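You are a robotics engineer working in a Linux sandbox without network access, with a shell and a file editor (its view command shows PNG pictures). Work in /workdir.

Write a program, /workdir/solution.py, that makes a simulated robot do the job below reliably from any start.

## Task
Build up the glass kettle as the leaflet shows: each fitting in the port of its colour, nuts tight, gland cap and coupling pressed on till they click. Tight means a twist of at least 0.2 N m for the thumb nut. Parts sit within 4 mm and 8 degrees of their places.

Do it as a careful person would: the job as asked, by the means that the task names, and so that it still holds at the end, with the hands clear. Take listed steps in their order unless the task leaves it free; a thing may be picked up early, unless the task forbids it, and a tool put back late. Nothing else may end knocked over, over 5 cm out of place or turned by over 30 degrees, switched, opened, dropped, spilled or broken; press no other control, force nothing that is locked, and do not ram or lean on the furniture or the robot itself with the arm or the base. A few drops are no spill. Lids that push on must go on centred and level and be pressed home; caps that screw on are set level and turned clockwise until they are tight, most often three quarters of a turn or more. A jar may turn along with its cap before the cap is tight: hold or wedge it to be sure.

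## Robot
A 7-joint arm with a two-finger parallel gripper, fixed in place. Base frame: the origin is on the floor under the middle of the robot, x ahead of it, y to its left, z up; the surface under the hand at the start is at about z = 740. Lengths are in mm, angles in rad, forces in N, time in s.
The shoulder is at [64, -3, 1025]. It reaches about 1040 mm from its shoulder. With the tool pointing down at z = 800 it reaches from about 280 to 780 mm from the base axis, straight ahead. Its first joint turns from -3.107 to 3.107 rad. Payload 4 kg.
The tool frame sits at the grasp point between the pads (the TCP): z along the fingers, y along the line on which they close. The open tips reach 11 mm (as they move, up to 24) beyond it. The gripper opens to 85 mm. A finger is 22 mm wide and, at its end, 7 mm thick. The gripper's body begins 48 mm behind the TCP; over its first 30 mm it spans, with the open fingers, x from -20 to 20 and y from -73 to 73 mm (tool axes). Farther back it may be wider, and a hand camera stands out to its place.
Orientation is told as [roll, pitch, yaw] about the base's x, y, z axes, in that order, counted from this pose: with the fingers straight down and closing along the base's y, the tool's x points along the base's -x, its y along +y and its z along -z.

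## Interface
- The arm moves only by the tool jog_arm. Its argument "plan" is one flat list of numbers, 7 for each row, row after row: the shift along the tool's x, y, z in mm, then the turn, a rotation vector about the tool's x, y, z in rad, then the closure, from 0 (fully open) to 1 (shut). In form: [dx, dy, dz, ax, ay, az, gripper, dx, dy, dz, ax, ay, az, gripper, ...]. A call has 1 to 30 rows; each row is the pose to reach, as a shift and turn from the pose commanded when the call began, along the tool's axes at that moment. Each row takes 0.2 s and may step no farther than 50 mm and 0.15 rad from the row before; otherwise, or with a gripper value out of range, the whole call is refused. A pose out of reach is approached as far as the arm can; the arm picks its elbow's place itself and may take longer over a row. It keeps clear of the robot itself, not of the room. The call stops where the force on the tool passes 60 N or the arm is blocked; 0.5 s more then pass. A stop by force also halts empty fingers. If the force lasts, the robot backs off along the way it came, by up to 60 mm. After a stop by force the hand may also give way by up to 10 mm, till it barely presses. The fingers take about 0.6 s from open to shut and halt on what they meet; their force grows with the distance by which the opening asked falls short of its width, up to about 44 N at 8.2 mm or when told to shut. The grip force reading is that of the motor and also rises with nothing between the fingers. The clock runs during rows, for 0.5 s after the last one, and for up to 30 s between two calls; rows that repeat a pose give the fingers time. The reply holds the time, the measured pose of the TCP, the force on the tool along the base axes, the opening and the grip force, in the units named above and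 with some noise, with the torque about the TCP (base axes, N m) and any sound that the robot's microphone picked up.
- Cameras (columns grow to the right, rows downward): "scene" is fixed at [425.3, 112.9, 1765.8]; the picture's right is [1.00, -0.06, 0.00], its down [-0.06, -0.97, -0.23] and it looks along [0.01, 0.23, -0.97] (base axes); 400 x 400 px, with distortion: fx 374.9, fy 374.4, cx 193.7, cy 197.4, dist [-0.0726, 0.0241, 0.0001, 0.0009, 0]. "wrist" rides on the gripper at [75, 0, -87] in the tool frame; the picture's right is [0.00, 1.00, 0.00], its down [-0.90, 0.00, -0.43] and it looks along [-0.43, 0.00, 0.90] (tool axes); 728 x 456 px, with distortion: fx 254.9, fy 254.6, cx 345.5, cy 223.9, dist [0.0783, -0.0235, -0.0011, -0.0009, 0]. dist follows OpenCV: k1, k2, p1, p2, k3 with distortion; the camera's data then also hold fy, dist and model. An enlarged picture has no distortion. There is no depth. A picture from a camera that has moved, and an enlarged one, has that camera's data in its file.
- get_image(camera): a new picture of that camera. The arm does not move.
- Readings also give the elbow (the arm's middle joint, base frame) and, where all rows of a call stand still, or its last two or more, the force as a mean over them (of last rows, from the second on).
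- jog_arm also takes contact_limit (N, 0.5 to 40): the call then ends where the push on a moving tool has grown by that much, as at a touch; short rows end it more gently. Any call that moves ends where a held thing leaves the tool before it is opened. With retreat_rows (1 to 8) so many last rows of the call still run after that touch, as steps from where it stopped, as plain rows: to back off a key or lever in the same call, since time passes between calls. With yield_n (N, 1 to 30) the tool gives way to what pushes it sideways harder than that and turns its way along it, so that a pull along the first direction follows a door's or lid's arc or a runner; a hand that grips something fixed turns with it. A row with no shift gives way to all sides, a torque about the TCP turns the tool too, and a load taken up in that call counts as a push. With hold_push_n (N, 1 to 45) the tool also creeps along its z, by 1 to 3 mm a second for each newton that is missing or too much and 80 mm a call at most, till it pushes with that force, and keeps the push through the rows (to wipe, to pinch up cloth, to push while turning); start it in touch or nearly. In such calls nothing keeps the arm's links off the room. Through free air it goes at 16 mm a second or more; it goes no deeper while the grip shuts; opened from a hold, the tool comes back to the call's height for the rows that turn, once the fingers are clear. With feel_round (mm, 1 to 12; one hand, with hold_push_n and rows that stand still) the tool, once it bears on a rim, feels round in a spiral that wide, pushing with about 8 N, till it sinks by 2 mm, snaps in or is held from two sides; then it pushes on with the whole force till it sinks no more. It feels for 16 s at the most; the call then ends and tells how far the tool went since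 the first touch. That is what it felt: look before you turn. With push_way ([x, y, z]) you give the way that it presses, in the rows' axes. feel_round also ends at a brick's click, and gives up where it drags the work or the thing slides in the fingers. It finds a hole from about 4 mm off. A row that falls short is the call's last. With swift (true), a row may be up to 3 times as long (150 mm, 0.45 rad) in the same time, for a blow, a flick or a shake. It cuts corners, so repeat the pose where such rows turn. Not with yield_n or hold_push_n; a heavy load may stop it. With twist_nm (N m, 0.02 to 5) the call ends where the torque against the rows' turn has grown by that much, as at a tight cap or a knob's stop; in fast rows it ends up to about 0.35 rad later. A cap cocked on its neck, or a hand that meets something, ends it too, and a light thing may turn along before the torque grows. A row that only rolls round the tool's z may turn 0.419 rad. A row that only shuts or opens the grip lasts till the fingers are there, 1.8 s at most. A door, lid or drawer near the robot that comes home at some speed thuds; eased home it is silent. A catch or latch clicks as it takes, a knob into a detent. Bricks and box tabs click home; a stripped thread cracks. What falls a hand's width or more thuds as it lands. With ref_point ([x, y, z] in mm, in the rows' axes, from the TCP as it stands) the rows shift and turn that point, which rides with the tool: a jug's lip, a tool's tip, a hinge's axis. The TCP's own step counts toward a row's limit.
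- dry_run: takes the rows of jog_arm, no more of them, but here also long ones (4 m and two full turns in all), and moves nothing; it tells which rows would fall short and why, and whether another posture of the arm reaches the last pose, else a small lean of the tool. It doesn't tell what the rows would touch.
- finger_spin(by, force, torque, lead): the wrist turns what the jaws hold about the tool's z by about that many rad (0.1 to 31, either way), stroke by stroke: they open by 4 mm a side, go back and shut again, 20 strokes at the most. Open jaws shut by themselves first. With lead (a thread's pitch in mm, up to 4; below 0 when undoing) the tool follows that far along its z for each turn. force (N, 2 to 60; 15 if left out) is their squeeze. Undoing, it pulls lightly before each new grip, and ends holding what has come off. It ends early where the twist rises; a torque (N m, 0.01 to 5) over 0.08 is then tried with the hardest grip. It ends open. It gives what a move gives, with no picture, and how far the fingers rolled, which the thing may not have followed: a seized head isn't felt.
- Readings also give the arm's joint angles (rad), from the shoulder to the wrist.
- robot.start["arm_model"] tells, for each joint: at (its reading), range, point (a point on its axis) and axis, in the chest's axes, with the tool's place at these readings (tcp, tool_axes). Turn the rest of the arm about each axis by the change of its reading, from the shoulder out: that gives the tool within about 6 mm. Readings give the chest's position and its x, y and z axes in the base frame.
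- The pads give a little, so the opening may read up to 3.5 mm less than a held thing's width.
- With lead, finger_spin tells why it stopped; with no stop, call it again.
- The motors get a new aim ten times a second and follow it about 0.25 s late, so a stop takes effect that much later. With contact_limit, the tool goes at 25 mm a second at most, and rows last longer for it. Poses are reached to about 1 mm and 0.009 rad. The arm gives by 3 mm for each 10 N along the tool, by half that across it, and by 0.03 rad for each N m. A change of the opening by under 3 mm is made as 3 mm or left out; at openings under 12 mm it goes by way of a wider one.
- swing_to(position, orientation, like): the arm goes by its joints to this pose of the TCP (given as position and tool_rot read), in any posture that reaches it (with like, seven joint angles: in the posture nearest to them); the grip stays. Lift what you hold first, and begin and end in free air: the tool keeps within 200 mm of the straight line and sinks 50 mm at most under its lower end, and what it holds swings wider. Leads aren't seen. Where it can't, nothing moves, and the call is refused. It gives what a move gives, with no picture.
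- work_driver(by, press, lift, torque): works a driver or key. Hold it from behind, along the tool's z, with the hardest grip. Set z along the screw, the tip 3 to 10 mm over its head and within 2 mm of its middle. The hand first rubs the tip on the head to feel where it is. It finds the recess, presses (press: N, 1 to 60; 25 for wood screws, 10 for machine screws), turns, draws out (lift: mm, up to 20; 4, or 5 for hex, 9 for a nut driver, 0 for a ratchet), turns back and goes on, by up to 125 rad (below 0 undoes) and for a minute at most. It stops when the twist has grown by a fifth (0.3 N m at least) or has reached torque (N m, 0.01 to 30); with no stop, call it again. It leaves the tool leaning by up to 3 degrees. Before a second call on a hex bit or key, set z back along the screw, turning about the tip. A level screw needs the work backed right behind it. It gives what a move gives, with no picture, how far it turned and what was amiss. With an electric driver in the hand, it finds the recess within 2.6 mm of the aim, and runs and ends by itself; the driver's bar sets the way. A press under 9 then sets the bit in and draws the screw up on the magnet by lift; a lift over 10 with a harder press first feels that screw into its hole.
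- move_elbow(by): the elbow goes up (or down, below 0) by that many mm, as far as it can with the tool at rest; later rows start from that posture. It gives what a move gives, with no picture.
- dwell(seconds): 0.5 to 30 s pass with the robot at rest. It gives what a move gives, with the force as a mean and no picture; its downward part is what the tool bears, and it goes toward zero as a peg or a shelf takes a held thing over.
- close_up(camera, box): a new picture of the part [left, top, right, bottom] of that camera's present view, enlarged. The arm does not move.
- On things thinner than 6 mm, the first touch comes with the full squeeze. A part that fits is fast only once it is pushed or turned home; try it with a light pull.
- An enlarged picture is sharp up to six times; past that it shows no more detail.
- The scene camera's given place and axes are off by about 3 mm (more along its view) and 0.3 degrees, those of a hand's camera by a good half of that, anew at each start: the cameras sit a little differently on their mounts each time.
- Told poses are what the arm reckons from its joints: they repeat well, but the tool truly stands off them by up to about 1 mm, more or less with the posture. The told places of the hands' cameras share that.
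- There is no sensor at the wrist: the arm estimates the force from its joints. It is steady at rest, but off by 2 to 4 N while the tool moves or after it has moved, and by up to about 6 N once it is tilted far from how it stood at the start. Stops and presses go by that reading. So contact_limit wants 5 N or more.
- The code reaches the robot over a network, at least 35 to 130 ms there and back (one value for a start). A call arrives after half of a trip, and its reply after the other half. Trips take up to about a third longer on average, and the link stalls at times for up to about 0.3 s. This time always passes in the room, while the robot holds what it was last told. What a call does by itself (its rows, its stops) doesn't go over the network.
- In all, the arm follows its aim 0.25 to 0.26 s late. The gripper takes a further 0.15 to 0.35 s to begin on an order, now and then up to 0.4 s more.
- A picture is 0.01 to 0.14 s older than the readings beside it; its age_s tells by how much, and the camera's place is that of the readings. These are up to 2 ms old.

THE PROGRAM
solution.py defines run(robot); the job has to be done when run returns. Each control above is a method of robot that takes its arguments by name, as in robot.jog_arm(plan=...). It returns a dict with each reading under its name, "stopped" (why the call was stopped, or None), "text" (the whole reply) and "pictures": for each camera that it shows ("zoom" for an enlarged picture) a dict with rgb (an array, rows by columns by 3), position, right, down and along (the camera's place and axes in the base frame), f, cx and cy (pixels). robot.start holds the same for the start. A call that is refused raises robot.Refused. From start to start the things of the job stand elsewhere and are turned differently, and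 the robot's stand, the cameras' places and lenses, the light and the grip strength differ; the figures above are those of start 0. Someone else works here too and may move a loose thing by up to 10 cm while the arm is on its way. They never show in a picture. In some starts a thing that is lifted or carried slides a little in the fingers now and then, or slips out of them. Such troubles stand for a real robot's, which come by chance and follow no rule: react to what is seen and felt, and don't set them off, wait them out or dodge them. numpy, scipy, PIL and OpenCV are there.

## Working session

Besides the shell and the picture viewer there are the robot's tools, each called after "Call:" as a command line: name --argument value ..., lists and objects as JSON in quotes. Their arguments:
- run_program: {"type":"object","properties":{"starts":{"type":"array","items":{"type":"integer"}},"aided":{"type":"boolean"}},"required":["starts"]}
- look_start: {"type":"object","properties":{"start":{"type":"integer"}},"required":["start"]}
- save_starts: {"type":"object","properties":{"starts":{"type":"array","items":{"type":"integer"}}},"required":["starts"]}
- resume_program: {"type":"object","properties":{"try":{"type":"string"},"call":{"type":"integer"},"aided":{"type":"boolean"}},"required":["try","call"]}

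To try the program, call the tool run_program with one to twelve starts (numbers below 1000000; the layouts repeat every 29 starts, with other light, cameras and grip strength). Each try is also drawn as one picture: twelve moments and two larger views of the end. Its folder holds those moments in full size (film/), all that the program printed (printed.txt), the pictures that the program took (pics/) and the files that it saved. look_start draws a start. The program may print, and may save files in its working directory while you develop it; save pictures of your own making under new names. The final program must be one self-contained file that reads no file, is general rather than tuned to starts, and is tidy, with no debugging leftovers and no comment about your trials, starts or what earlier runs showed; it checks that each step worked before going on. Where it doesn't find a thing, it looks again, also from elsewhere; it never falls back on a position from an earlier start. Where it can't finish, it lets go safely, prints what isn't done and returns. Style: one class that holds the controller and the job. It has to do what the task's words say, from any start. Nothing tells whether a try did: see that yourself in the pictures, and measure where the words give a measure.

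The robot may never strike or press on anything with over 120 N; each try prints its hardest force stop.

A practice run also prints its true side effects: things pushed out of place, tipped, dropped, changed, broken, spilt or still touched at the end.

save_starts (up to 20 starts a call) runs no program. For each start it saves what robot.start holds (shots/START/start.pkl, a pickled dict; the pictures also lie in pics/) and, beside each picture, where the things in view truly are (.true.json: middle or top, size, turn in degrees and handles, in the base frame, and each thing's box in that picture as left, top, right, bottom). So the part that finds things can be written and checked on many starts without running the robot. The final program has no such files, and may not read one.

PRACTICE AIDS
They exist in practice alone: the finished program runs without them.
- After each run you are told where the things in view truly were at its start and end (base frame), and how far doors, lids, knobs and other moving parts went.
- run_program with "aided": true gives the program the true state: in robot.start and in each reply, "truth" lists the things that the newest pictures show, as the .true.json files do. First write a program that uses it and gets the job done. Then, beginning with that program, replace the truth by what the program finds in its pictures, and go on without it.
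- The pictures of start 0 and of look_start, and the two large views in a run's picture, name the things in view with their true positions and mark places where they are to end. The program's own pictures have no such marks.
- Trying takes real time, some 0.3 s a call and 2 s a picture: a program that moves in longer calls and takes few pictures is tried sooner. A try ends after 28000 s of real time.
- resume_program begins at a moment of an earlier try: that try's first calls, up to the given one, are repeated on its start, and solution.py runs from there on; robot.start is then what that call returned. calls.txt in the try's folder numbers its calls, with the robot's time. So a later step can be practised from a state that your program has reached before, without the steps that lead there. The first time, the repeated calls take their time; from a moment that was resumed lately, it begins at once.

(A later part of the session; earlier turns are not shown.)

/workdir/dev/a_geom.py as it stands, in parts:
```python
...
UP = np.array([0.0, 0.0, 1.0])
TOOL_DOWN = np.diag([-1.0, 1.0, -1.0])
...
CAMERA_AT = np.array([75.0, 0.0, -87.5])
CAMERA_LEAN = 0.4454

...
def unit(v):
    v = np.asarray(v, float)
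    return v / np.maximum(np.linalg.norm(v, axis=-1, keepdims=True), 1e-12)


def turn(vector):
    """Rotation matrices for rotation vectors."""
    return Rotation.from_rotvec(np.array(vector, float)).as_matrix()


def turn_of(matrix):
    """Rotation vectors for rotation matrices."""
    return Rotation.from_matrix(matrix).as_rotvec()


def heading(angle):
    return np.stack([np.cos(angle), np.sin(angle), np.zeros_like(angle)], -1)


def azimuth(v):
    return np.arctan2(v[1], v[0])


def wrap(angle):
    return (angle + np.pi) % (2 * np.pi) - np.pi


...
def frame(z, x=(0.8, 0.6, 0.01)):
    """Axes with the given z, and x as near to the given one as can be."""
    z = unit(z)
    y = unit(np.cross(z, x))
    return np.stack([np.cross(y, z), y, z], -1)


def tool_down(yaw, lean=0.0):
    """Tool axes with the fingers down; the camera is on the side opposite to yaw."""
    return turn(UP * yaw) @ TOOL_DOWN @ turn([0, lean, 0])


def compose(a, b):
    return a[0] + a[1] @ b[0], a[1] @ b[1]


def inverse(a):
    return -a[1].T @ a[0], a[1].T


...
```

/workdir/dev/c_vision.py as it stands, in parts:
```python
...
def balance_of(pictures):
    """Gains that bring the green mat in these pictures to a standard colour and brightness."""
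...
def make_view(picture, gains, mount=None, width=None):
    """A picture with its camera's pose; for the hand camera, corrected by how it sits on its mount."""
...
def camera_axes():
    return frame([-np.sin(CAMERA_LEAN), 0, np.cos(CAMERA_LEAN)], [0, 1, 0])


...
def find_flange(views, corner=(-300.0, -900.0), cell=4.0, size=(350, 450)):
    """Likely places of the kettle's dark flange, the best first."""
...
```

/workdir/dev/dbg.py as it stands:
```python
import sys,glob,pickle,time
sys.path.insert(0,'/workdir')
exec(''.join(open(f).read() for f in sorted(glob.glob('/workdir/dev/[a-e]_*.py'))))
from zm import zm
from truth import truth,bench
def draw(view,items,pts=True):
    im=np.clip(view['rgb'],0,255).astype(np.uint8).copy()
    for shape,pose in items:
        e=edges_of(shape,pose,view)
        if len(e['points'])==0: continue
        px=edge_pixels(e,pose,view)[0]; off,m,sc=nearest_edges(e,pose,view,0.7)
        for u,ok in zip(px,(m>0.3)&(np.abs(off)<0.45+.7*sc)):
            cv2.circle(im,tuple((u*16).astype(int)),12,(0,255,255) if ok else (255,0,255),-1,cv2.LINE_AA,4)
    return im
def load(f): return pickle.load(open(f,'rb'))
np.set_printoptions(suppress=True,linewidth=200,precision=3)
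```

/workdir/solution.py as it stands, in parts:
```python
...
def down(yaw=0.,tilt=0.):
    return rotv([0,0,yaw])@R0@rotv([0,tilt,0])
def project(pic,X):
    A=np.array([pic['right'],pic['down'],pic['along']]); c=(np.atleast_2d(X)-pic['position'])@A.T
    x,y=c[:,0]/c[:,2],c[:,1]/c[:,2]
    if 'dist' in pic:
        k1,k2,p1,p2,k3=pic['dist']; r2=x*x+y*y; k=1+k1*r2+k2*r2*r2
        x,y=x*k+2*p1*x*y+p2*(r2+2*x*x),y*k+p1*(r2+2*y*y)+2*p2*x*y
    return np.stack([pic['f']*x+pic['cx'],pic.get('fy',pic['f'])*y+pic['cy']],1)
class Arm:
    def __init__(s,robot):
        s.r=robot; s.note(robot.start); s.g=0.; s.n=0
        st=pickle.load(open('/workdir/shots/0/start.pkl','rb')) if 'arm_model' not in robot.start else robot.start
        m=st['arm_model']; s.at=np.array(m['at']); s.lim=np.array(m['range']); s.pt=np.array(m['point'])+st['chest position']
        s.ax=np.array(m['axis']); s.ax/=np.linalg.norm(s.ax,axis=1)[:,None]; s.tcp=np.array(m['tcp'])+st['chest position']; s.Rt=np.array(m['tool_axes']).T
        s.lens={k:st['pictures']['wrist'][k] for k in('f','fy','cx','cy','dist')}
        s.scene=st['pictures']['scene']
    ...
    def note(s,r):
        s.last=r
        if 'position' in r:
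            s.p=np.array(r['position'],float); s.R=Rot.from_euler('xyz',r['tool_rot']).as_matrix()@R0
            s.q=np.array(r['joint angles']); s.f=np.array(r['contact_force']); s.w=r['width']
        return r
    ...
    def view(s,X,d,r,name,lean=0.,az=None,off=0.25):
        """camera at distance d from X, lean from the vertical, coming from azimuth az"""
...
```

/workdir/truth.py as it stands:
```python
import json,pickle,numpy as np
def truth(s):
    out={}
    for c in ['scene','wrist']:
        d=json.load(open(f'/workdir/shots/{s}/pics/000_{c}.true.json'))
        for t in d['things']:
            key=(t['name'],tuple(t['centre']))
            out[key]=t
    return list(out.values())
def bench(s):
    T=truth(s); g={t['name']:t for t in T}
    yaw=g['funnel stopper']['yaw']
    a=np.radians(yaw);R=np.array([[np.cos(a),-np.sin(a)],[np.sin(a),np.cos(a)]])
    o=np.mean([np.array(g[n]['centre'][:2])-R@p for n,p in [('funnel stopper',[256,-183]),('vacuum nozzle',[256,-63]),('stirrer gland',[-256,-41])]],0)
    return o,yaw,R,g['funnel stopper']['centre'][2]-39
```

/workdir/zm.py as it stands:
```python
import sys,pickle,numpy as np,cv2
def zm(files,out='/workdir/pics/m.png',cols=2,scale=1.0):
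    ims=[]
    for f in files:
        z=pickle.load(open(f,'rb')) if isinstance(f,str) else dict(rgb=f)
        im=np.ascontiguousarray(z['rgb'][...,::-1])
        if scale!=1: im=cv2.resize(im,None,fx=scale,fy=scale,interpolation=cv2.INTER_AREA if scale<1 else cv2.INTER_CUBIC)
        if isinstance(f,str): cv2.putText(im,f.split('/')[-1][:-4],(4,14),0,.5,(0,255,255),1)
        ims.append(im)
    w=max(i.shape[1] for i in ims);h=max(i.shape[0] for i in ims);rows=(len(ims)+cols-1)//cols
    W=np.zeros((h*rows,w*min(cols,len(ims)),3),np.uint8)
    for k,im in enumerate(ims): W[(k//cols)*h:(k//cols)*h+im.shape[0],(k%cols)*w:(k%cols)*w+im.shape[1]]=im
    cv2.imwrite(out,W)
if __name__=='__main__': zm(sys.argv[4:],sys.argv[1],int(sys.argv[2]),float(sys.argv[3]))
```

View /workdir/pics/m.png

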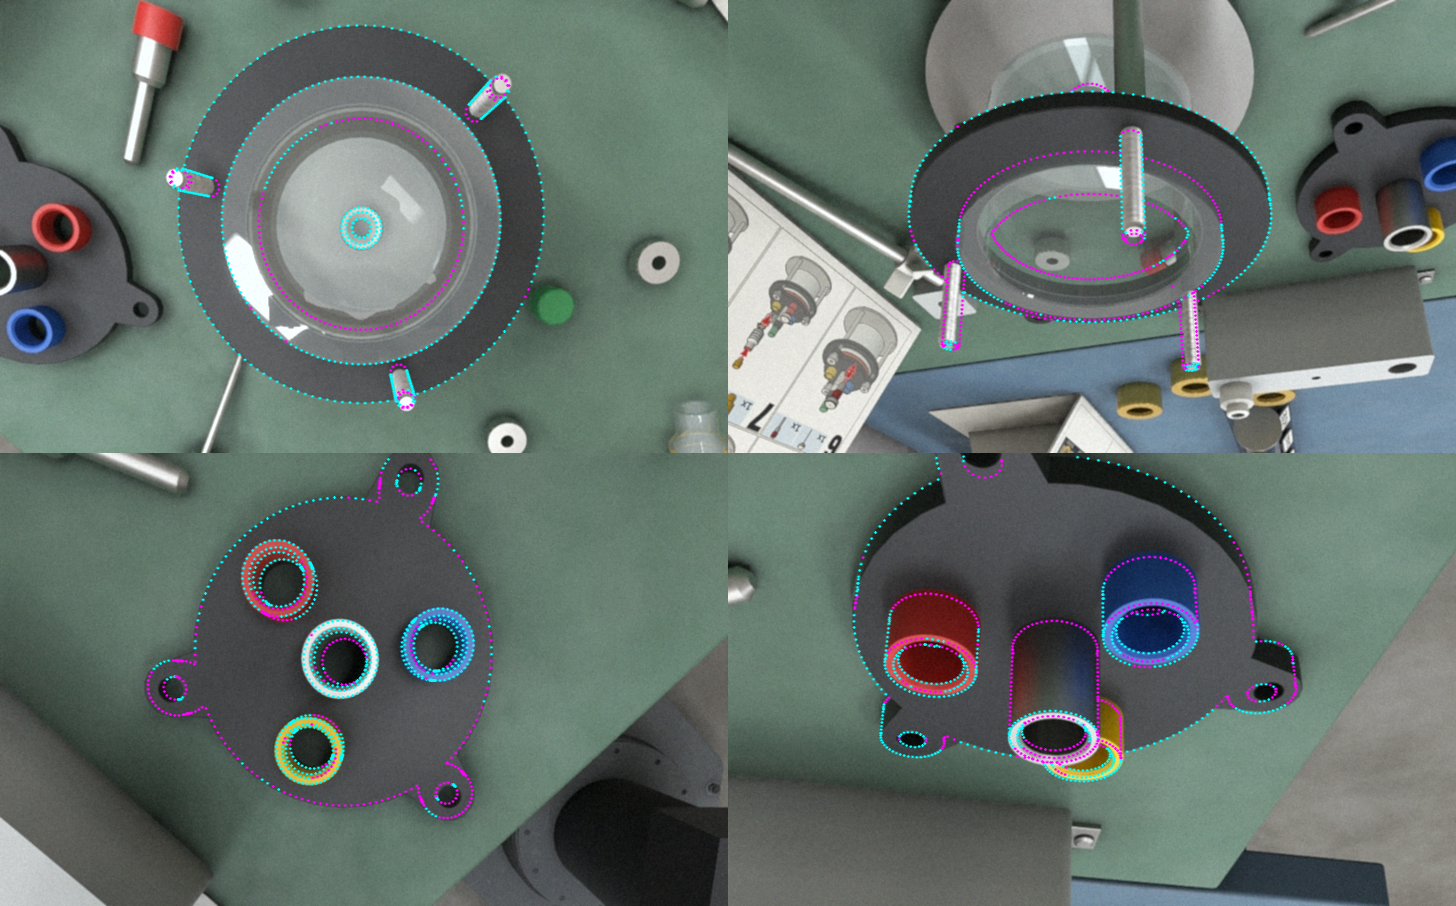

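```bash
cd /workdir; cat > dev/f_arm.py <<'E'
class KettleBuilder:
    """The arm's controller and the job."""

    def __init__(self, robot):
        self.robot = robot
        start = robot.start
        model, chest = start["arm_model"], np.array(start["chest position"])
        self.zero = np.array(model["at"])
        self.limits = np.array(model["range"])
        self.joint_points = np.array(model["point"]) + chest
        self.joint_axes = unit(model["axis"])
        self.zero_tool = (np.array(model["tcp"]) + chest, np.array(model["tool_axes"]).T)
        self.base = self.joint_points[0] * [1, 1, 0]
        self.lens = start["pictures"]["wrist"]
        self.gains = balance_of([self.lens])
        self.mount = np.zeros(6)
        self.opening = OPEN
        self.held = None
        self.kettle = None
        self.loose = {}
        self.fitted = {}
        self.heights = None
        self.note(start)

    # ------------------------------------------------------------ the arm

    def note(self, reply):
        self.tool = (np.array(reply["position"], float),
                     Rotation.from_euler("xyz", reply["tool_rot"]).as_matrix() @ TOOL_DOWN)
        self.joints = np.array(reply["joint angles"])
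        self.width = reply["width"]
        self.force = np.array(reply.get("mean force", reply["contact_force"]))
        return reply

    def forward(self, joints):
        """Tool poses, and the joints' points and axes, for rows of joint angles."""
        count = len(joints)
        shift, rotation = np.zeros((count, 3)), np.tile(np.eye(3), (count, 1, 1))
        points, axes = [], []
        for k, (point, axis) in enumerate(zip(self.joint_points, self.joint_axes)):
            points.append(shift + rotation @ point)
            axes.append(rotation @ axis)
            rotation = rotation @ turn(np.outer(joints[:, k] - self.zero[k], axis))
            shift = points[-1] - rotation @ point
        return shift + rotation @ self.zero_tool[0], rotation @ self.zero_tool[1], np.stack(points, 1), np.stack(axes, 1)

    def solve(self, positions, rotations, joints, rounds=25):
        """Joint angles for tool poses, from a guess whose elbow swivel is kept, and how far they keep from trouble."""
        joints = np.array(joints, float)
        for _ in range(rounds):
            at, turned, points, axes = self.forward(joints)
            error = np.hstack([(positions - at) / 300, turn_of(rotations @ turned.transpose(0, 2, 1))])
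            if np.abs(error).max() < 5e-4:
                break
            columns = np.concatenate([np.cross(axes, at[:, None] - points) / 300, axes], -1)
            columns[:, 2] = 0
            step = columns @ np.linalg.solve(columns.transpose(0, 2, 1) @ columns + 1e-3 * np.eye(6), error[..., None])
            joints += step[..., 0] / np.maximum(1, np.abs(step).max(1) / 0.6)
        margin = np.minimum(joints - self.limits[:, 0], self.limits[:, 1] - joints).min(1)
        margin = np.minimum.reduce([margin, joints[:, 3] - 0.2, joints[:, 5] - 0.1, joints[:, 1] + 0.7])
        return joints, np.where(np.abs(error).max(1) < 3e-3, margin, -1.0)

    def postures(self, tools, drop=0.0):
        """The best posture for each tool pose, and its cost; it must also serve so much lower down."""
        swivels = np.array([0.0, -0.6, 0.6, -1.2, 1.2])
        positions, rotations = (np.repeat([t[k] for t in tools], len(swivels), 0) for k in (0, 1))
        wrists = positions - 310 * rotations[:, :, 2] - self.base
        guess = np.tile([0.0, 0.5, 0.0, 1.4, 0.0, 1.2, 0.0], (len(positions), 1))
        guess[:, 2] = np.tile(swivels, len(tools))
        guess[:, 0] = azimuth(wrists.T) + 0.5 * guess[:, 2]
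        guess[:, 6] = wrap(azimuth(rotations[:, :, 0].T) - guess[:, 0])
        joints = self.solve(positions, rotations, guess)[0]
        flipped = wrap(joints[:, 5]) < 0
        joints[flipped] = (joints[flipped] + [0, 0, 0, 0, np.pi, 0, np.pi]) * [1, 1, 1, 1, 1, -1, 1]
        joints, margin = self.solve(positions, rotations, wrap(joints), 6)
        if np.any(drop):
            margin = np.minimum(margin, self.solve(positions - np.repeat(np.broadcast_to(drop, (len(tools), 3)),
                                                                         len(swivels), 0), rotations, joints, 8)[1])
        cost = 0.5 * np.abs(joints[:, 2]) + 4 * np.maximum(0.4 - margin, 0) + 0.1 * np.abs(joints[:, 4])
        cost = np.where(margin > 0.08, cost, np.inf).reshape(len(tools), -1)
        best = cost.argmin(1)
        rows = np.arange(len(tools))
        return joints.reshape(len(tools), -1, 7)[rows, best], cost[rows, best]

    def follow(self, tools, step=45.0, settle=0, **options):
        """Takes the tool through these poses; returns the last reply."""
        path = [self.tool]
        for position, rotation in tools:
            last_position, last_rotation = path[-1]
            swing = turn_of(rotation @ last_rotation.T)
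            count = int(max(np.linalg.norm(position - last_position) / step, np.linalg.norm(swing) / 0.135)) + 1
            path += [(last_position + (position - last_position) * k / count, turn(swing * k / count) @ last_rotation)
                     for k in range(1, count + 1)]
        path = path[1:] + path[-1:] * settle
        closure = float(np.clip(1 - self.opening / OPEN, 0, 1))
        reference = self.tool
        while True:
            rows, path = path[:30], path[30:]
            shifts = [compose(inverse(reference), pose) for pose in rows]
            plan = [float(x) for shift, rotation in shifts for x in (*shift, *turn_of(rotation), closure)]
            reply = self.note(self.robot.jog_arm(plan=plan, **options))
            if reply["stopped"] or not path:
                return reply
            reference = rows[-1]

    def move(self, position, rotation=None, **options):
        return self.follow([(np.array(position, float), self.tool[1] if rotation is None else rotation)], **options)

    def set_opening(self, opening):
        self.opening = float(np.clip(opening, 0, OPEN))
        return self.note(self.robot.jog_arm(plan=[0.0] * 6 + [1 - self.opening / OPEN]))

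    def swing(self, tool, joints):
        try:
            self.note(self.robot.swing_to(
                position=tool[0].tolist(), like=joints.tolist(),
                orientation=Rotation.from_matrix(tool[1] @ TOOL_DOWN).as_euler("xyz").tolist()))
        except self.robot.Refused:
            return False
        return True

    def joint_path(self, first, last):
        """Tool poses along a straight line between two postures, spaced to fit the arm's rows."""
        positions, rotations = self.forward(np.linspace(first, last, 200))[:2]
        effort = np.maximum(np.linalg.norm(np.diff(positions, axis=0), axis=1) / 42,
                            np.linalg.norm(turn_of(rotations[1:] @ rotations[:-1].transpose(0, 2, 1)), axis=1) / 0.115)
        effort = np.r_[0, np.cumsum(effort)]
        picks = np.searchsorted(effort, np.linspace(0, effort[-1], int(effort[-1]) + 2)[1:-1])
        return [(positions[k], rotations[k]) for k in picks]

    # ------------------------------------------------------------ the camera

    def camera_at(self, tool):
        eye, axes = compose(tool, (CAMERA_AT, camera_axes()))
        return {"eye": eye, "axes": axes, "f": self.lens["f"], "centre": np.array([self.lens["cx"], self.lens["cy"]])}

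    def picture(self, points, border=0.0):
        """An enlarged picture from the hand's camera that shows these points and so many mm round them."""
        pixels, depth = project(self.camera_at(self.tool), np.atleast_2d(points))
        size = np.array(self.lens["rgb"].shape[1::-1], float)
        pad = (border * self.lens["f"] / depth)[:, None]
        low, high = (pixels - pad).min(0), (pixels + pad).max(0)
        half = size / 2 * np.clip(((high - low) / size).max(), 1 / 6, 1)
        centre = np.clip((low + high) / 2, half, size - half)
        box = np.r_[centre - half, centre + half].round().astype(int).tolist()
        picture = self.robot.close_up(camera="wrist", box=box)["pictures"]["zoom"]
        return make_view(picture, self.gains, self.mount, self.width)

    def viewpoints(self, eye, target):
        """Tool poses that put the camera at eye and see the target clear of the fingers."""
        sight = unit(target - eye)
        tools = []
        for yaw in np.arange(16) * np.pi / 8:
            for clear in (0.2, 0.45):
                rotation = frame(sight, -heading(yaw)) @ turn([0, CAMERA_LEAN - clear, 0])
                if rotation[2, 2] < -0.45:
                    tools.append((eye - rotation @ CAMERA_AT, rotation))
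        return tools
E
sed -i 's/^CAMERA_LEAN = 0.4454/CAMERA_LEAN = 0.4454\nOPEN = 85.0/' dev/a_geom.py
cat > dev/devhooks.py <<'E'
import pickle, time
_LOG = open("log.txt", "w")
np.set_printoptions(suppress=True, linewidth=250, precision=2)
_T0 = time.time()
def log(*a):
    print(*a, file=_LOG, flush=True)
class _Spy:
    def __init__(s, r):
        s.r, s.start, s.Refused, s.n, s.clock = r, r.start, r.Refused, 0, 0
    def __getattr__(s, name):
        def call(**kw):
            s.n += 1
            try:
                r = getattr(s.r, name)(**kw)
            except s.r.Refused as e:
                log("  #%d" % s.n, name, "REFUSED", e); raise
            s.clock = r.get("clock", s.clock)
            if name == "close_up":
                log("  #%d pic" % s.n, kw["box"]); return r
            if name == "get_image": return r
            extra = {k: v for k, v in r.items() if k not in ("clock", "position", "tool_rot", "contact_force", "ft_torque", "width", "grasp_force", "joint angles", "elbow", "chest position", "chest axes", "text", "stopped", "pictures", "truth", "joints allow a turn about the tool's z of", "mean force")}
            opts = {k: v for k, v in kw.items() if k not in ("plan", "position", "orientation", "like")}
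            log("  #%d t%.0f r%.0f" % (s.n, s.clock, time.time() - _T0), name[:5], len(kw.get("plan", [])) // 7, opts or "", "p", r.get("position"), r.get("tool_rot"), "f", r.get("contact_force"), r.get("ft_torque"), "w", r.get("width"), r.get("grasp_force"), "q", np.array(r.get("joint angles", [])), r["stopped"] or "", extra or "")
            return r
        return call
def keep(name, view):
    v = {k: view[k] for k in ("f", "width", "centre", "eye", "axes", "tool") if k in view}
    v["jpg"] = cv2.imencode(".jpg", np.clip(view["rgb"], 0, 255).astype(np.uint8), [cv2.IMWRITE_JPEG_QUALITY, 97, cv2.IMWRITE_JPEG_SAMPLING_FACTOR, cv2.IMWRITE_JPEG_SAMPLING_FACTOR_444])[1]
    pickle.dump(v, open(name + ".pkl", "wb"))
E
cat >> dev/dbg.py <<'E'
def lv(f):
    v=load(f); v['rgb']=cv2.imdecode(v.pop('jpg'),1).astype(np.float32); v['name']=f.split('/')[-1][:-4]; return v
def lvs(pat): return [lv(f) for f in sorted(glob.glob('/workdir/'+pat))]
def u8(v): return np.clip(v['rgb'],0,255).astype(np.uint8)
E
cat dev/[a-f]_*.py dev/devhooks.py > solution.py; cat >> solution.py <<'E'
def run(robot):
    robot=_Spy(robot); k=KettleBuilder(robot); P=robot.start['pictures']
    vs=[make_view(P['scene'],balance_of([P['scene']])),make_view(P['wrist'],k.gains,k.mount,85)]
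    o=find_flange(vs)[0]
    def go(tools):
        q,c=k.postures(tools); c=c+0.25*np.abs(q-k.joints).max(1); i=c.argmin()
        if not np.isfinite(c[i]): log('unreachable'); return False
        k.follow(k.joint_path(k.joints,q[i])+[tools[i]],settle=1)
        log('dq',k.joints-q[i],'err',k.tool[0]-tools[i][0],turn_of(k.tool[1]@tools[i][1].T)*1000)
        if np.abs(k.joints-q[i]).max()>0.3: k.swing(tools[i],q[i])
        return True
    def pic(name,X,b):
        v=k.picture(X,b); keep('v%03d_%s'%(robot.n,name),v); log('camtool',k.tool[1].T@(v['tool'][0]-k.tool[0]),turn_of(k.tool[1].T@v['tool'][1])*1000); return v
    out=unit(o*[1,1,0]-k.base); side=np.cross(UP,out); az=azimuth(out)
    top=o+UP*100
    for yaw in (-2.0,0,2.0):
        go([(o+UP*270,tool_down(az+np.pi+yaw))]); pic('kettle',top,95)
    for d in (side*.6-out*.3,-out*.7,-side*.6-out*.3):
        go(k.viewpoints(top+270*unit(UP+d),top)); pic('kettle',top,95)
    for y,xs in ((-270,(-330,-110,110,330)),(-70,(330,110,-110,-330)),(100,(-280,0,280))):
        for x in xs:
            t=o+out*y*1.0-side*x
            eye=t+UP*400
            r=np.linalg.norm((eye-k.base)[:2]); eye[:2]=k.base[:2]+(eye-k.base)[:2]*np.clip(r,330,720)/r
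            if go(k.viewpoints(eye,o+(t-o)*0.8)): pic('survey',o+(t-o)*0.8,200)
E
```

```text
(no output)
```

Call:
run_program --starts '[0,1,2]'

```text
start 0: the program ran to its end; ended at 67 s after 42 calls; force stops 0; side effects: none; picture: runs/007_start0/film.png
truly, at the start (base frame, mm): paddle stirrer middle [551.0, 563.0, 755.0], turned 75.0 degrees; seal ring middle [414.0, 166.0, 746.0], turned -135.0 degrees; head plate middle [232.0, 379.0, 762.0], turned 129.0 degrees; stirrer gland middle [234.0, 561.0, 817.0], turned -45.0 degrees; thermometer pocket middle [321.0, 484.0, 749.0], turned 158.0 degrees; stem thermometer middle [352.0, 291.0, 750.0], turned -25.0 degrees; dropping funnel middle [671.0, 237.0, 757.0], turned -165.0 degrees; funnel stopper middle [496.0, 98.0, 779.0], turned -45.0 degrees; coil condenser middle [595.0, 101.0, 803.0], turned -172.0 degrees; vacuum nozzle middle [581.0, 183.0, 788.0], turned -45.0 degrees; gland cap middle [376.0, 631.0, 747.0], turned -59.0 degrees; stirrer coupling middle [561.0, 363.0, 751.0], turned -20.0 degrees; thumb nut middle [538.0, 275.0, 748.0], turned 6.0 degrees; thumb nut middle [621.0, 389.0, 748.0], turned -8.0 degrees; thumb nut middle [404.0, 545.0, 748.0], turned 23.0 degrees; glass kettle middle [444.0, 409.0, 810.0], turned -45.0 degrees
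truly, at the end (base frame, mm): paddle stirrer middle [551.0, 563.0, 755.0], turned 75.0 degrees; seal ring middle [414.0, 166.0, 746.0], turned -135.0 degrees; head plate middle [232.0, 379.0, 762.0], turned 129.0 degrees; stirrer gland middle [234.0, 561.0, 817.0], turned -45.0 degrees; thermometer pocket middle [321.0, 484.0, 749.0], turned 158.0 degrees; stem thermometer middle [352.0, 291.0, 750.0], turned -25.0 degrees; dropping funnel middle [671.0, 237.0, 757.0], turned -165.0 degrees; funnel stopper middle [496.0, 98.0, 779.0], turned -45.0 degrees; coil condenser middle [595.0, 101.0, 803.0], turned -172.0 degrees; vacuum nozzle middle [581.0, 183.0, 788.0], turned -45.0 degrees; gland cap middle [376.0, 631.0, 747.0], turned -59.0 degrees; stirrer coupling middle [561.0, 363.0, 751.0], turned -20.0 degrees; thumb nut middle [538.0, 275.0, 748.0], turned 6.0 degrees; thumb nut middle [621.0, 389.0, 748.0], turned -8.0 degrees; thumb nut middle [404.0, 545.0, 748.0], turned 23.0 degrees; glass kettle middle [444.0, 409.0, 810.0], turned -45.0 degrees

start 1: the program ran to its end; ended at 56 s after 39 calls; force stops 0; side effects: none; picture: runs/007_start1/film.png
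truly, at the start (base frame, mm): paddle stirrer middle [655.0, 7.0, 755.0], turned -118.0 degrees; seal ring middle [495.0, -265.0, 746.0], turned -90.0 degrees; head plate middle [502.0, 5.0, 762.0], turned 90.0 degrees; stirrer gland middle [612.0, 131.0, 817.0], turned -90.0 degrees; thermometer pocket middle [412.0, 102.0, 749.0], turned 16.0 degrees; stem thermometer middle [550.0, 131.0, 789.0], turned -90.0 degrees; dropping funnel middle [506.0, -427.0, 757.0], turned 90.0 degrees; funnel stopper middle [470.0, -381.0, 779.0], turned -90.0 degrees; coil condenser middle [683.0, -330.0, 803.0], turned 53.0 degrees; vacuum nozzle middle [590.0, -381.0, 788.0], turned -90.0 degrees; gland cap middle [735.0, 130.0, 747.0], turned -17.0 degrees; stirrer coupling middle [408.0, -146.0, 751.0], turned -176.0 degrees; thumb nut middle [512.0, -115.0, 748.0], turned 5.0 degrees; thumb nut middle [798.0, -283.0, 748.0], turned -95.0 degrees; thumb nut middle [693.0, 66.0, 748.0], turned -54.0 degrees; yellow plug middle [437.0, -507.0, 747.0], turned -92.0 degrees
truly, at the end (base frame, mm): paddle stirrer middle [655.0, 7.0, 755.0], turned -118.0 degrees; seal ring middle [495.0, -265.0, 746.0], turned -90.0 degrees; head plate middle [502.0, 5.0, 762.0], turned 90.0 degrees; stirrer gland middle [612.0, 131.0, 817.0], turned -90.0 degrees; thermometer pocket middle [412.0, 102.0, 749.0], turned 16.0 degrees; stem thermometer middle [550.0, 131.0, 789.0], turned -90.0 degrees; dropping funnel middle [506.0, -427.0, 757.0], turned 90.0 degrees; funnel stopper middle [470.0, -381.0, 779.0], turned -90.0 degrees; coil condenser middle [683.0, -330.0, 803.0], turned 53.0 degrees; vacuum nozzle middle [590.0, -381.0, 788.0], turned -90.0 degrees; gland cap middle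 [735.0, 130.0, 747.0], turned -17.0 degrees; stirrer coupling middle [408.0, -146.0, 751.0], turned -176.0 degrees; thumb nut middle [512.0, -115.0, 748.0], turned 5.0 degrees; thumb nut middle [798.0, -283.0, 748.0], turned -95.0 degrees; thumb nut middle [693.0, 66.0, 748.0], turned -54.0 degrees; red plug middle [572.0, -495.0, 747.0], turned -93.0 degrees

start 2: the program ran to its end; ended at 65 s after 41 calls; force stops 0; side effects: none; picture: runs/007_start2/film.png
truly, at the start (base frame, mm): paddle stirrer middle [670.0, 13.0, 762.0], turned -153.0 degrees; seal ring middle [320.0, -231.0, 746.0], turned -91.0 degrees; head plate middle [338.0, 59.0, 762.0], turned 94.0 degrees; stirrer gland middle [462.0, 181.0, 817.0], turned -90.0 degrees; thermometer pocket middle [369.0, -85.0, 749.0], turned -110.0 degrees; stem thermometer middle [461.0, 281.0, 785.0], turned -102.0 degrees; dropping funnel middle [532.0, -231.0, 756.0], turned 150.0 degrees; funnel stopper middle [320.0, -331.0, 779.0], turned -90.0 degrees; coil condenser middle [647.0, -184.0, 803.0], turned -106.0 degrees; vacuum nozzle middle [440.0, -331.0, 788.0], turned -90.0 degrees; gland cap middle [570.0, 175.0, 747.0], turned -100.0 degrees; stirrer coupling middle [458.0, -215.0, 751.0], turned -20.0 degrees; thumb nut middle [475.0, 62.0, 748.0], turned -121.0 degrees; thumb nut middle [634.0, -213.0, 748.0], turned -104.0 degrees; thumb nut middle [680.0, -10.0, 748.0], turned -138.0 degrees; glass kettle middle [503.0, -75.0, 810.0], turned -90.0 degrees
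truly, at the end (base frame, mm): paddle stirrer middle [670.0, 13.0, 762.0], turned -153.0 degrees; seal ring middle [320.0, -231.0, 746.0], turned -91.0 degrees; head plate middle [338.0, 59.0, 762.0], turned 94.0 degrees; stirrer gland middle [462.0, 181.0, 817.0], turned -90.0 degrees; thermometer pocket middle [369.0, -85.0, 749.0], turned -110.0 degrees; stem thermometer middle [461.0, 281.0, 785.0], turned -102.0 degrees; dropping funnel middle [532.0, -231.0, 756.0], turned 150.0 degrees; funnel stopper middle [320.0, -331.0, 779.0], turned -90.0 degrees; coil condenser middle [647.0, -184.0, 803.0], turned -106.0 degrees; vacuum nozzle middle [440.0, -331.0, 788.0], turned -90.0 degrees; gland cap middle [570.0, 175.0, 747.0], turned -100.0 degrees; stirrer coupling middle [458.0, -215.0, 751.0], turned -20.0 degrees; thumb nut middle [475.0, 62.0, 748.0], turned -121.0 degrees; thumb nut middle [634.0, -213.0, 748.0], turned -104.0 degrees; thumb nut middle [680.0, -10.0, 748.0], turned -138.0 degrees; green plug middle [467.0, -457.0, 747.0], turned -77.0 degrees
```

```bash
cd /workdir; ls runs; d=$(ls -d runs/* | tail -1); grep -v pic $d/log.txt | cut -c1-200 | sed 's/ f \[.*q / q /' | head -50
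```

```text
003_start0
004_start0
005_start0
006_start0
007_start0
007_start1
007_start2
  #1 t7 r4 jog_a 30  p [487.9, -22.3, 1018.6] [-0.009, -0.047, 2.87] q [-0.23  0.36 -0.23  1.52  0.06  1.32 -0.27]  
  #2 t11 r6 jog_a 18  p [504.1, -75.7, 1009.8] [0.001, 0.0, 0.974] q [-0.06  0.37  0.16  1.52 -0.06  1.26 -1.94]  
dq [ 0.11 -0.    0.16  0.   -0.06  0.    0.06] err [ 0.1  0.3 -0.2] [0.56 0.83 2.19]
camtool [-0.28 -0.4  -0.  ] [-0.8   1.27  0.47]
  #4 t15 r9 jog_a 19  p [504.4, -76.5, 1010.2] [0.0, -0.002, 2.972] q [-0.35  0.39 -0.25  1.51  0.1   1.26 -0.09]  
dq [-0.17  0.02 -0.25 -0.01  0.1   0.01 -0.09] err [ 0.4 -0.5  0.2] [0.34 1.97 0.19]
camtool [ 0.64 -0.29 -0.19] [-0.51  0.87  0.63]
  #6 t20 r13 jog_a 19  p [503.3, -76.3, 1010.1] [0.005, 0.0, -1.316] q [-0.64  0.45 -0.7   1.51  0.3   1.28  1.73]  
dq [-0.47  0.09 -0.7  -0.01  0.3   0.03 -0.28] err [-0.7 -0.3  0.1] [ 1.27 -4.84 -4.62]
  #7 t22 r14 swing 0  p [504.0, -76.3, 1010.1] [0.002, -0.004, -1.309] q [-0.18  0.37 -0.01  1.52  0.01  1.25  2.  ]  
camtool [-0.09  0.25 -0.09] [ 0.42  0.13 -0.51]
  #9 t24 r16 jog_a 5  p [495.4, -25.5, 1007.1] [-0.07, -0.335, -1.159] q [ 0.16  0.32 -0.02  1.66  0.38  1.18  1.64]  
dq [-0.02  0.   -0.02 -0.    0.    0.   -0.  ] err [0.19 0.38 0.01] [ 5.94  2.45 -4.38]
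camtool [-0.22  0.42 -0.15] [ 0.48 -0.64 -0.82]
  #11 t26 r17 jog_a 8  p [417.1, -129.5, 1010.2] [0.554, -0.274, -1.343] q [-0.36 -0.13  0.12  2.3  -0.4   0.4   2.68]  
dq [ 0.14 -0.01  0.12  0.    0.07 -0.01 -0.08] err [-0.17 -0.4   0.57] [-4.38  2.02 -0.98]
camtool [-0.15  0.67  0.31] [ 1.29 -1.05 -0.94]
  #13 t30 r20 jog_a 14  p [396.6, -199.4, 950.2] [-0.121, 0.581, -2.417] q [-0.71  0.43  0.35  1.86 -0.72  1.26  2.18]  
dq [ 0.26  0.01  0.35  0.01 -0.11  0.09  0.13] err [ 0.36  0.24 -0.34] [ 4.01 -4.17  5.25]
  #14 t31 r21 swing 0  p [396.0, -199.8, 949.9] [-0.121, 0.578, -2.424] q [-0.97  0.42 -0.    1.85 -0.61  1.16  2.05]  
camtool [ 0.64  0.49 -0.09] [-2.03 -0.92  0.3 ]
  #16 t35 r24 jog_a 16  p [339.6, 241.3, 1049.8] [-0.058, 0.039, -0.784] q [ 0.24  0.25 -0.56  1.61  0.09  1.38  1.55]  
dq [-0.43  0.05 -0.56 -0.02  0.13  0.01 -0.14] err [-0.73  0.38  0.3 ] [-3.7  -1.92  3.89]
  #17 t37 r25 swing 0  p [339.8, 241.3, 1049.5] [-0.06, 0.04, -0.786] q [ 0.65  0.2  -0.03  1.62 -0.03  1.38  1.68]  
camtool [-0.11  0.08 -0.05] [ 0.91 -0.16 -0.04]
  #19 t39 r27 jog_a 6  p [407.6, 51.7, 1055.7] [-0.23, -0.025, -0.781] q [0.34 0.24 0.1  1.57 0.12 1.51 2.1 ]  
dq [ 0.07 -0.    0.1   0.01 -0.02 -0.01  0.03] err [ 0.07 -1.33 -1.3 ] [ 5.38 -1.84 -2.05]
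camtool [-0.04  0.18 -0.11] [1.16 0.92 0.2 ]
  #21 t42 r29 jog_a 10  p [300.7, -270.8, 1039.4] [-0.082, 0.22, -1.59] q [-0.54  0.32  0.52  1.55 -0.2   1.54  2.64]  
dq [ 0.37  0.02  0.52  0.01 -0.13  0.02  0.15] err [0.18 0.41 0.69] [ 3.24 -1.11 -1.53]
  #22 t44 r30 swing 0  p [300.4, -271.1, 1038.8] [-0.084, 0.219, -1.588] q [-0.91  0.31  0.01  1.54 -0.07  1.51  2.48]  
camtool [0.14 0.21 0.05] [-0.5  -1.21  0.92]
  #24 t46 r32 jog_a 8  p [143.3, -395.9, 1039.3] [0.019, 0.206, -2.353] q [-1.3   0.33  0.27  1.52 -0.25  1.45  2.4 ]  
dq [ 0.19 -0.    0.27  0.01 -0.08  0.01  0.09] err [-0.55  0.13  0.22] [-1.8  -3.38 -0.67]
camtool [0.64 0.3  0.33] [-0.92 -1.51 -0.19]
  #26 t48 r34 jog_a 6  p [350.6, -409.2, 1029.7] [-0.072, 0.396, -2.381] q [-1.09  0.61  0.15  1.13 -0.42  1.63  2.02]  
dq [ 0.08 -0.    0.15  0.   -0.08  0.02  0.06] err [ 1.37 -0.09 -0.79] [-1.43  1.16  3.13]
camtool [0.39 0.37 0.11] [-1.59  0.5   0.28]
  #28 t50 r36 jog_a 8  p [420.5, -219.3, 1034.9] [0.045, 0.292, -1.561] q [-0.78  0.4  -0.07  1.44 -0.22  1.47  2.33]  
dq [-0.05  0.   -0.07 -0.    0.03 -0.01 -0.03] err [-0.53 -0.24  0.26] [-1.33  0.67 -3.22]
camtool [-0.08  0.53 -0.27] [ 0.31 -1.26 -0.7 ]
  #30 t52 r37 jog_a 7  p [456.3, -12.6, 1041.2] [0.021, 0.187, -1.567] q [-0.34  0.24 -0.2   1.63 -0.15  1.29  1.76]  
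dq [-0.16  0.01 -0.2  -0.01  0.05  0.   -0.05] err [0.19 0.74 0.99] [ 1.67  4.56 -0.07]
camtool [-0.09  0.27 -0.11] [0.75 0.09 0.33]
  #32 t54 r39 jog_a 7  p [511.7, 196.5, 1046.0] [-0.056, 0.087, -1.183] q [ 0.18  0.51 -0.3   1.21  0.06  1.49  1.5 ]  
dq [-0.17  0.02 -0.3  -0.    0.14 -0.01 -0.11] err [ 0.36 -0.63 -0.36] [-0.49 -2.94  0.06]
  #33 t56 r40 swing 0  p [511.3, 197.5, 1046.2] [-0.063, 0.085, -1.185] q [ 0.33  0.5  -0.05  1.2  -0.06  1.5   1.59]  
camtool [-0.16  0.32  0.16] [ 0.28  0.14 -0.68]
  #35 t58 r42 jog_a 8  p [623.5, 122.1, 1045.4] [-0.019, 0.108, -1.967] q [ 0.23  0.63  0.16  0.98 -0.2   1.5   1.08]  
dq [ 0.07 -0.    0.16  0.01 -0.11  0.    0.06] err [ 0.44 -0.65 -0.14] [ 8.84 -2.5  -1.62]
```

```bash
cd /workdir
python3 - <<'E'
exec(open('/workdir/dev/dbg.py').read())
V=lvs('runs/007_start2/v*.pkl'); print(len(V))
zm([u8(v) for v in V[3:]],cols=4,scale=.53)
E
```

```text
17
```

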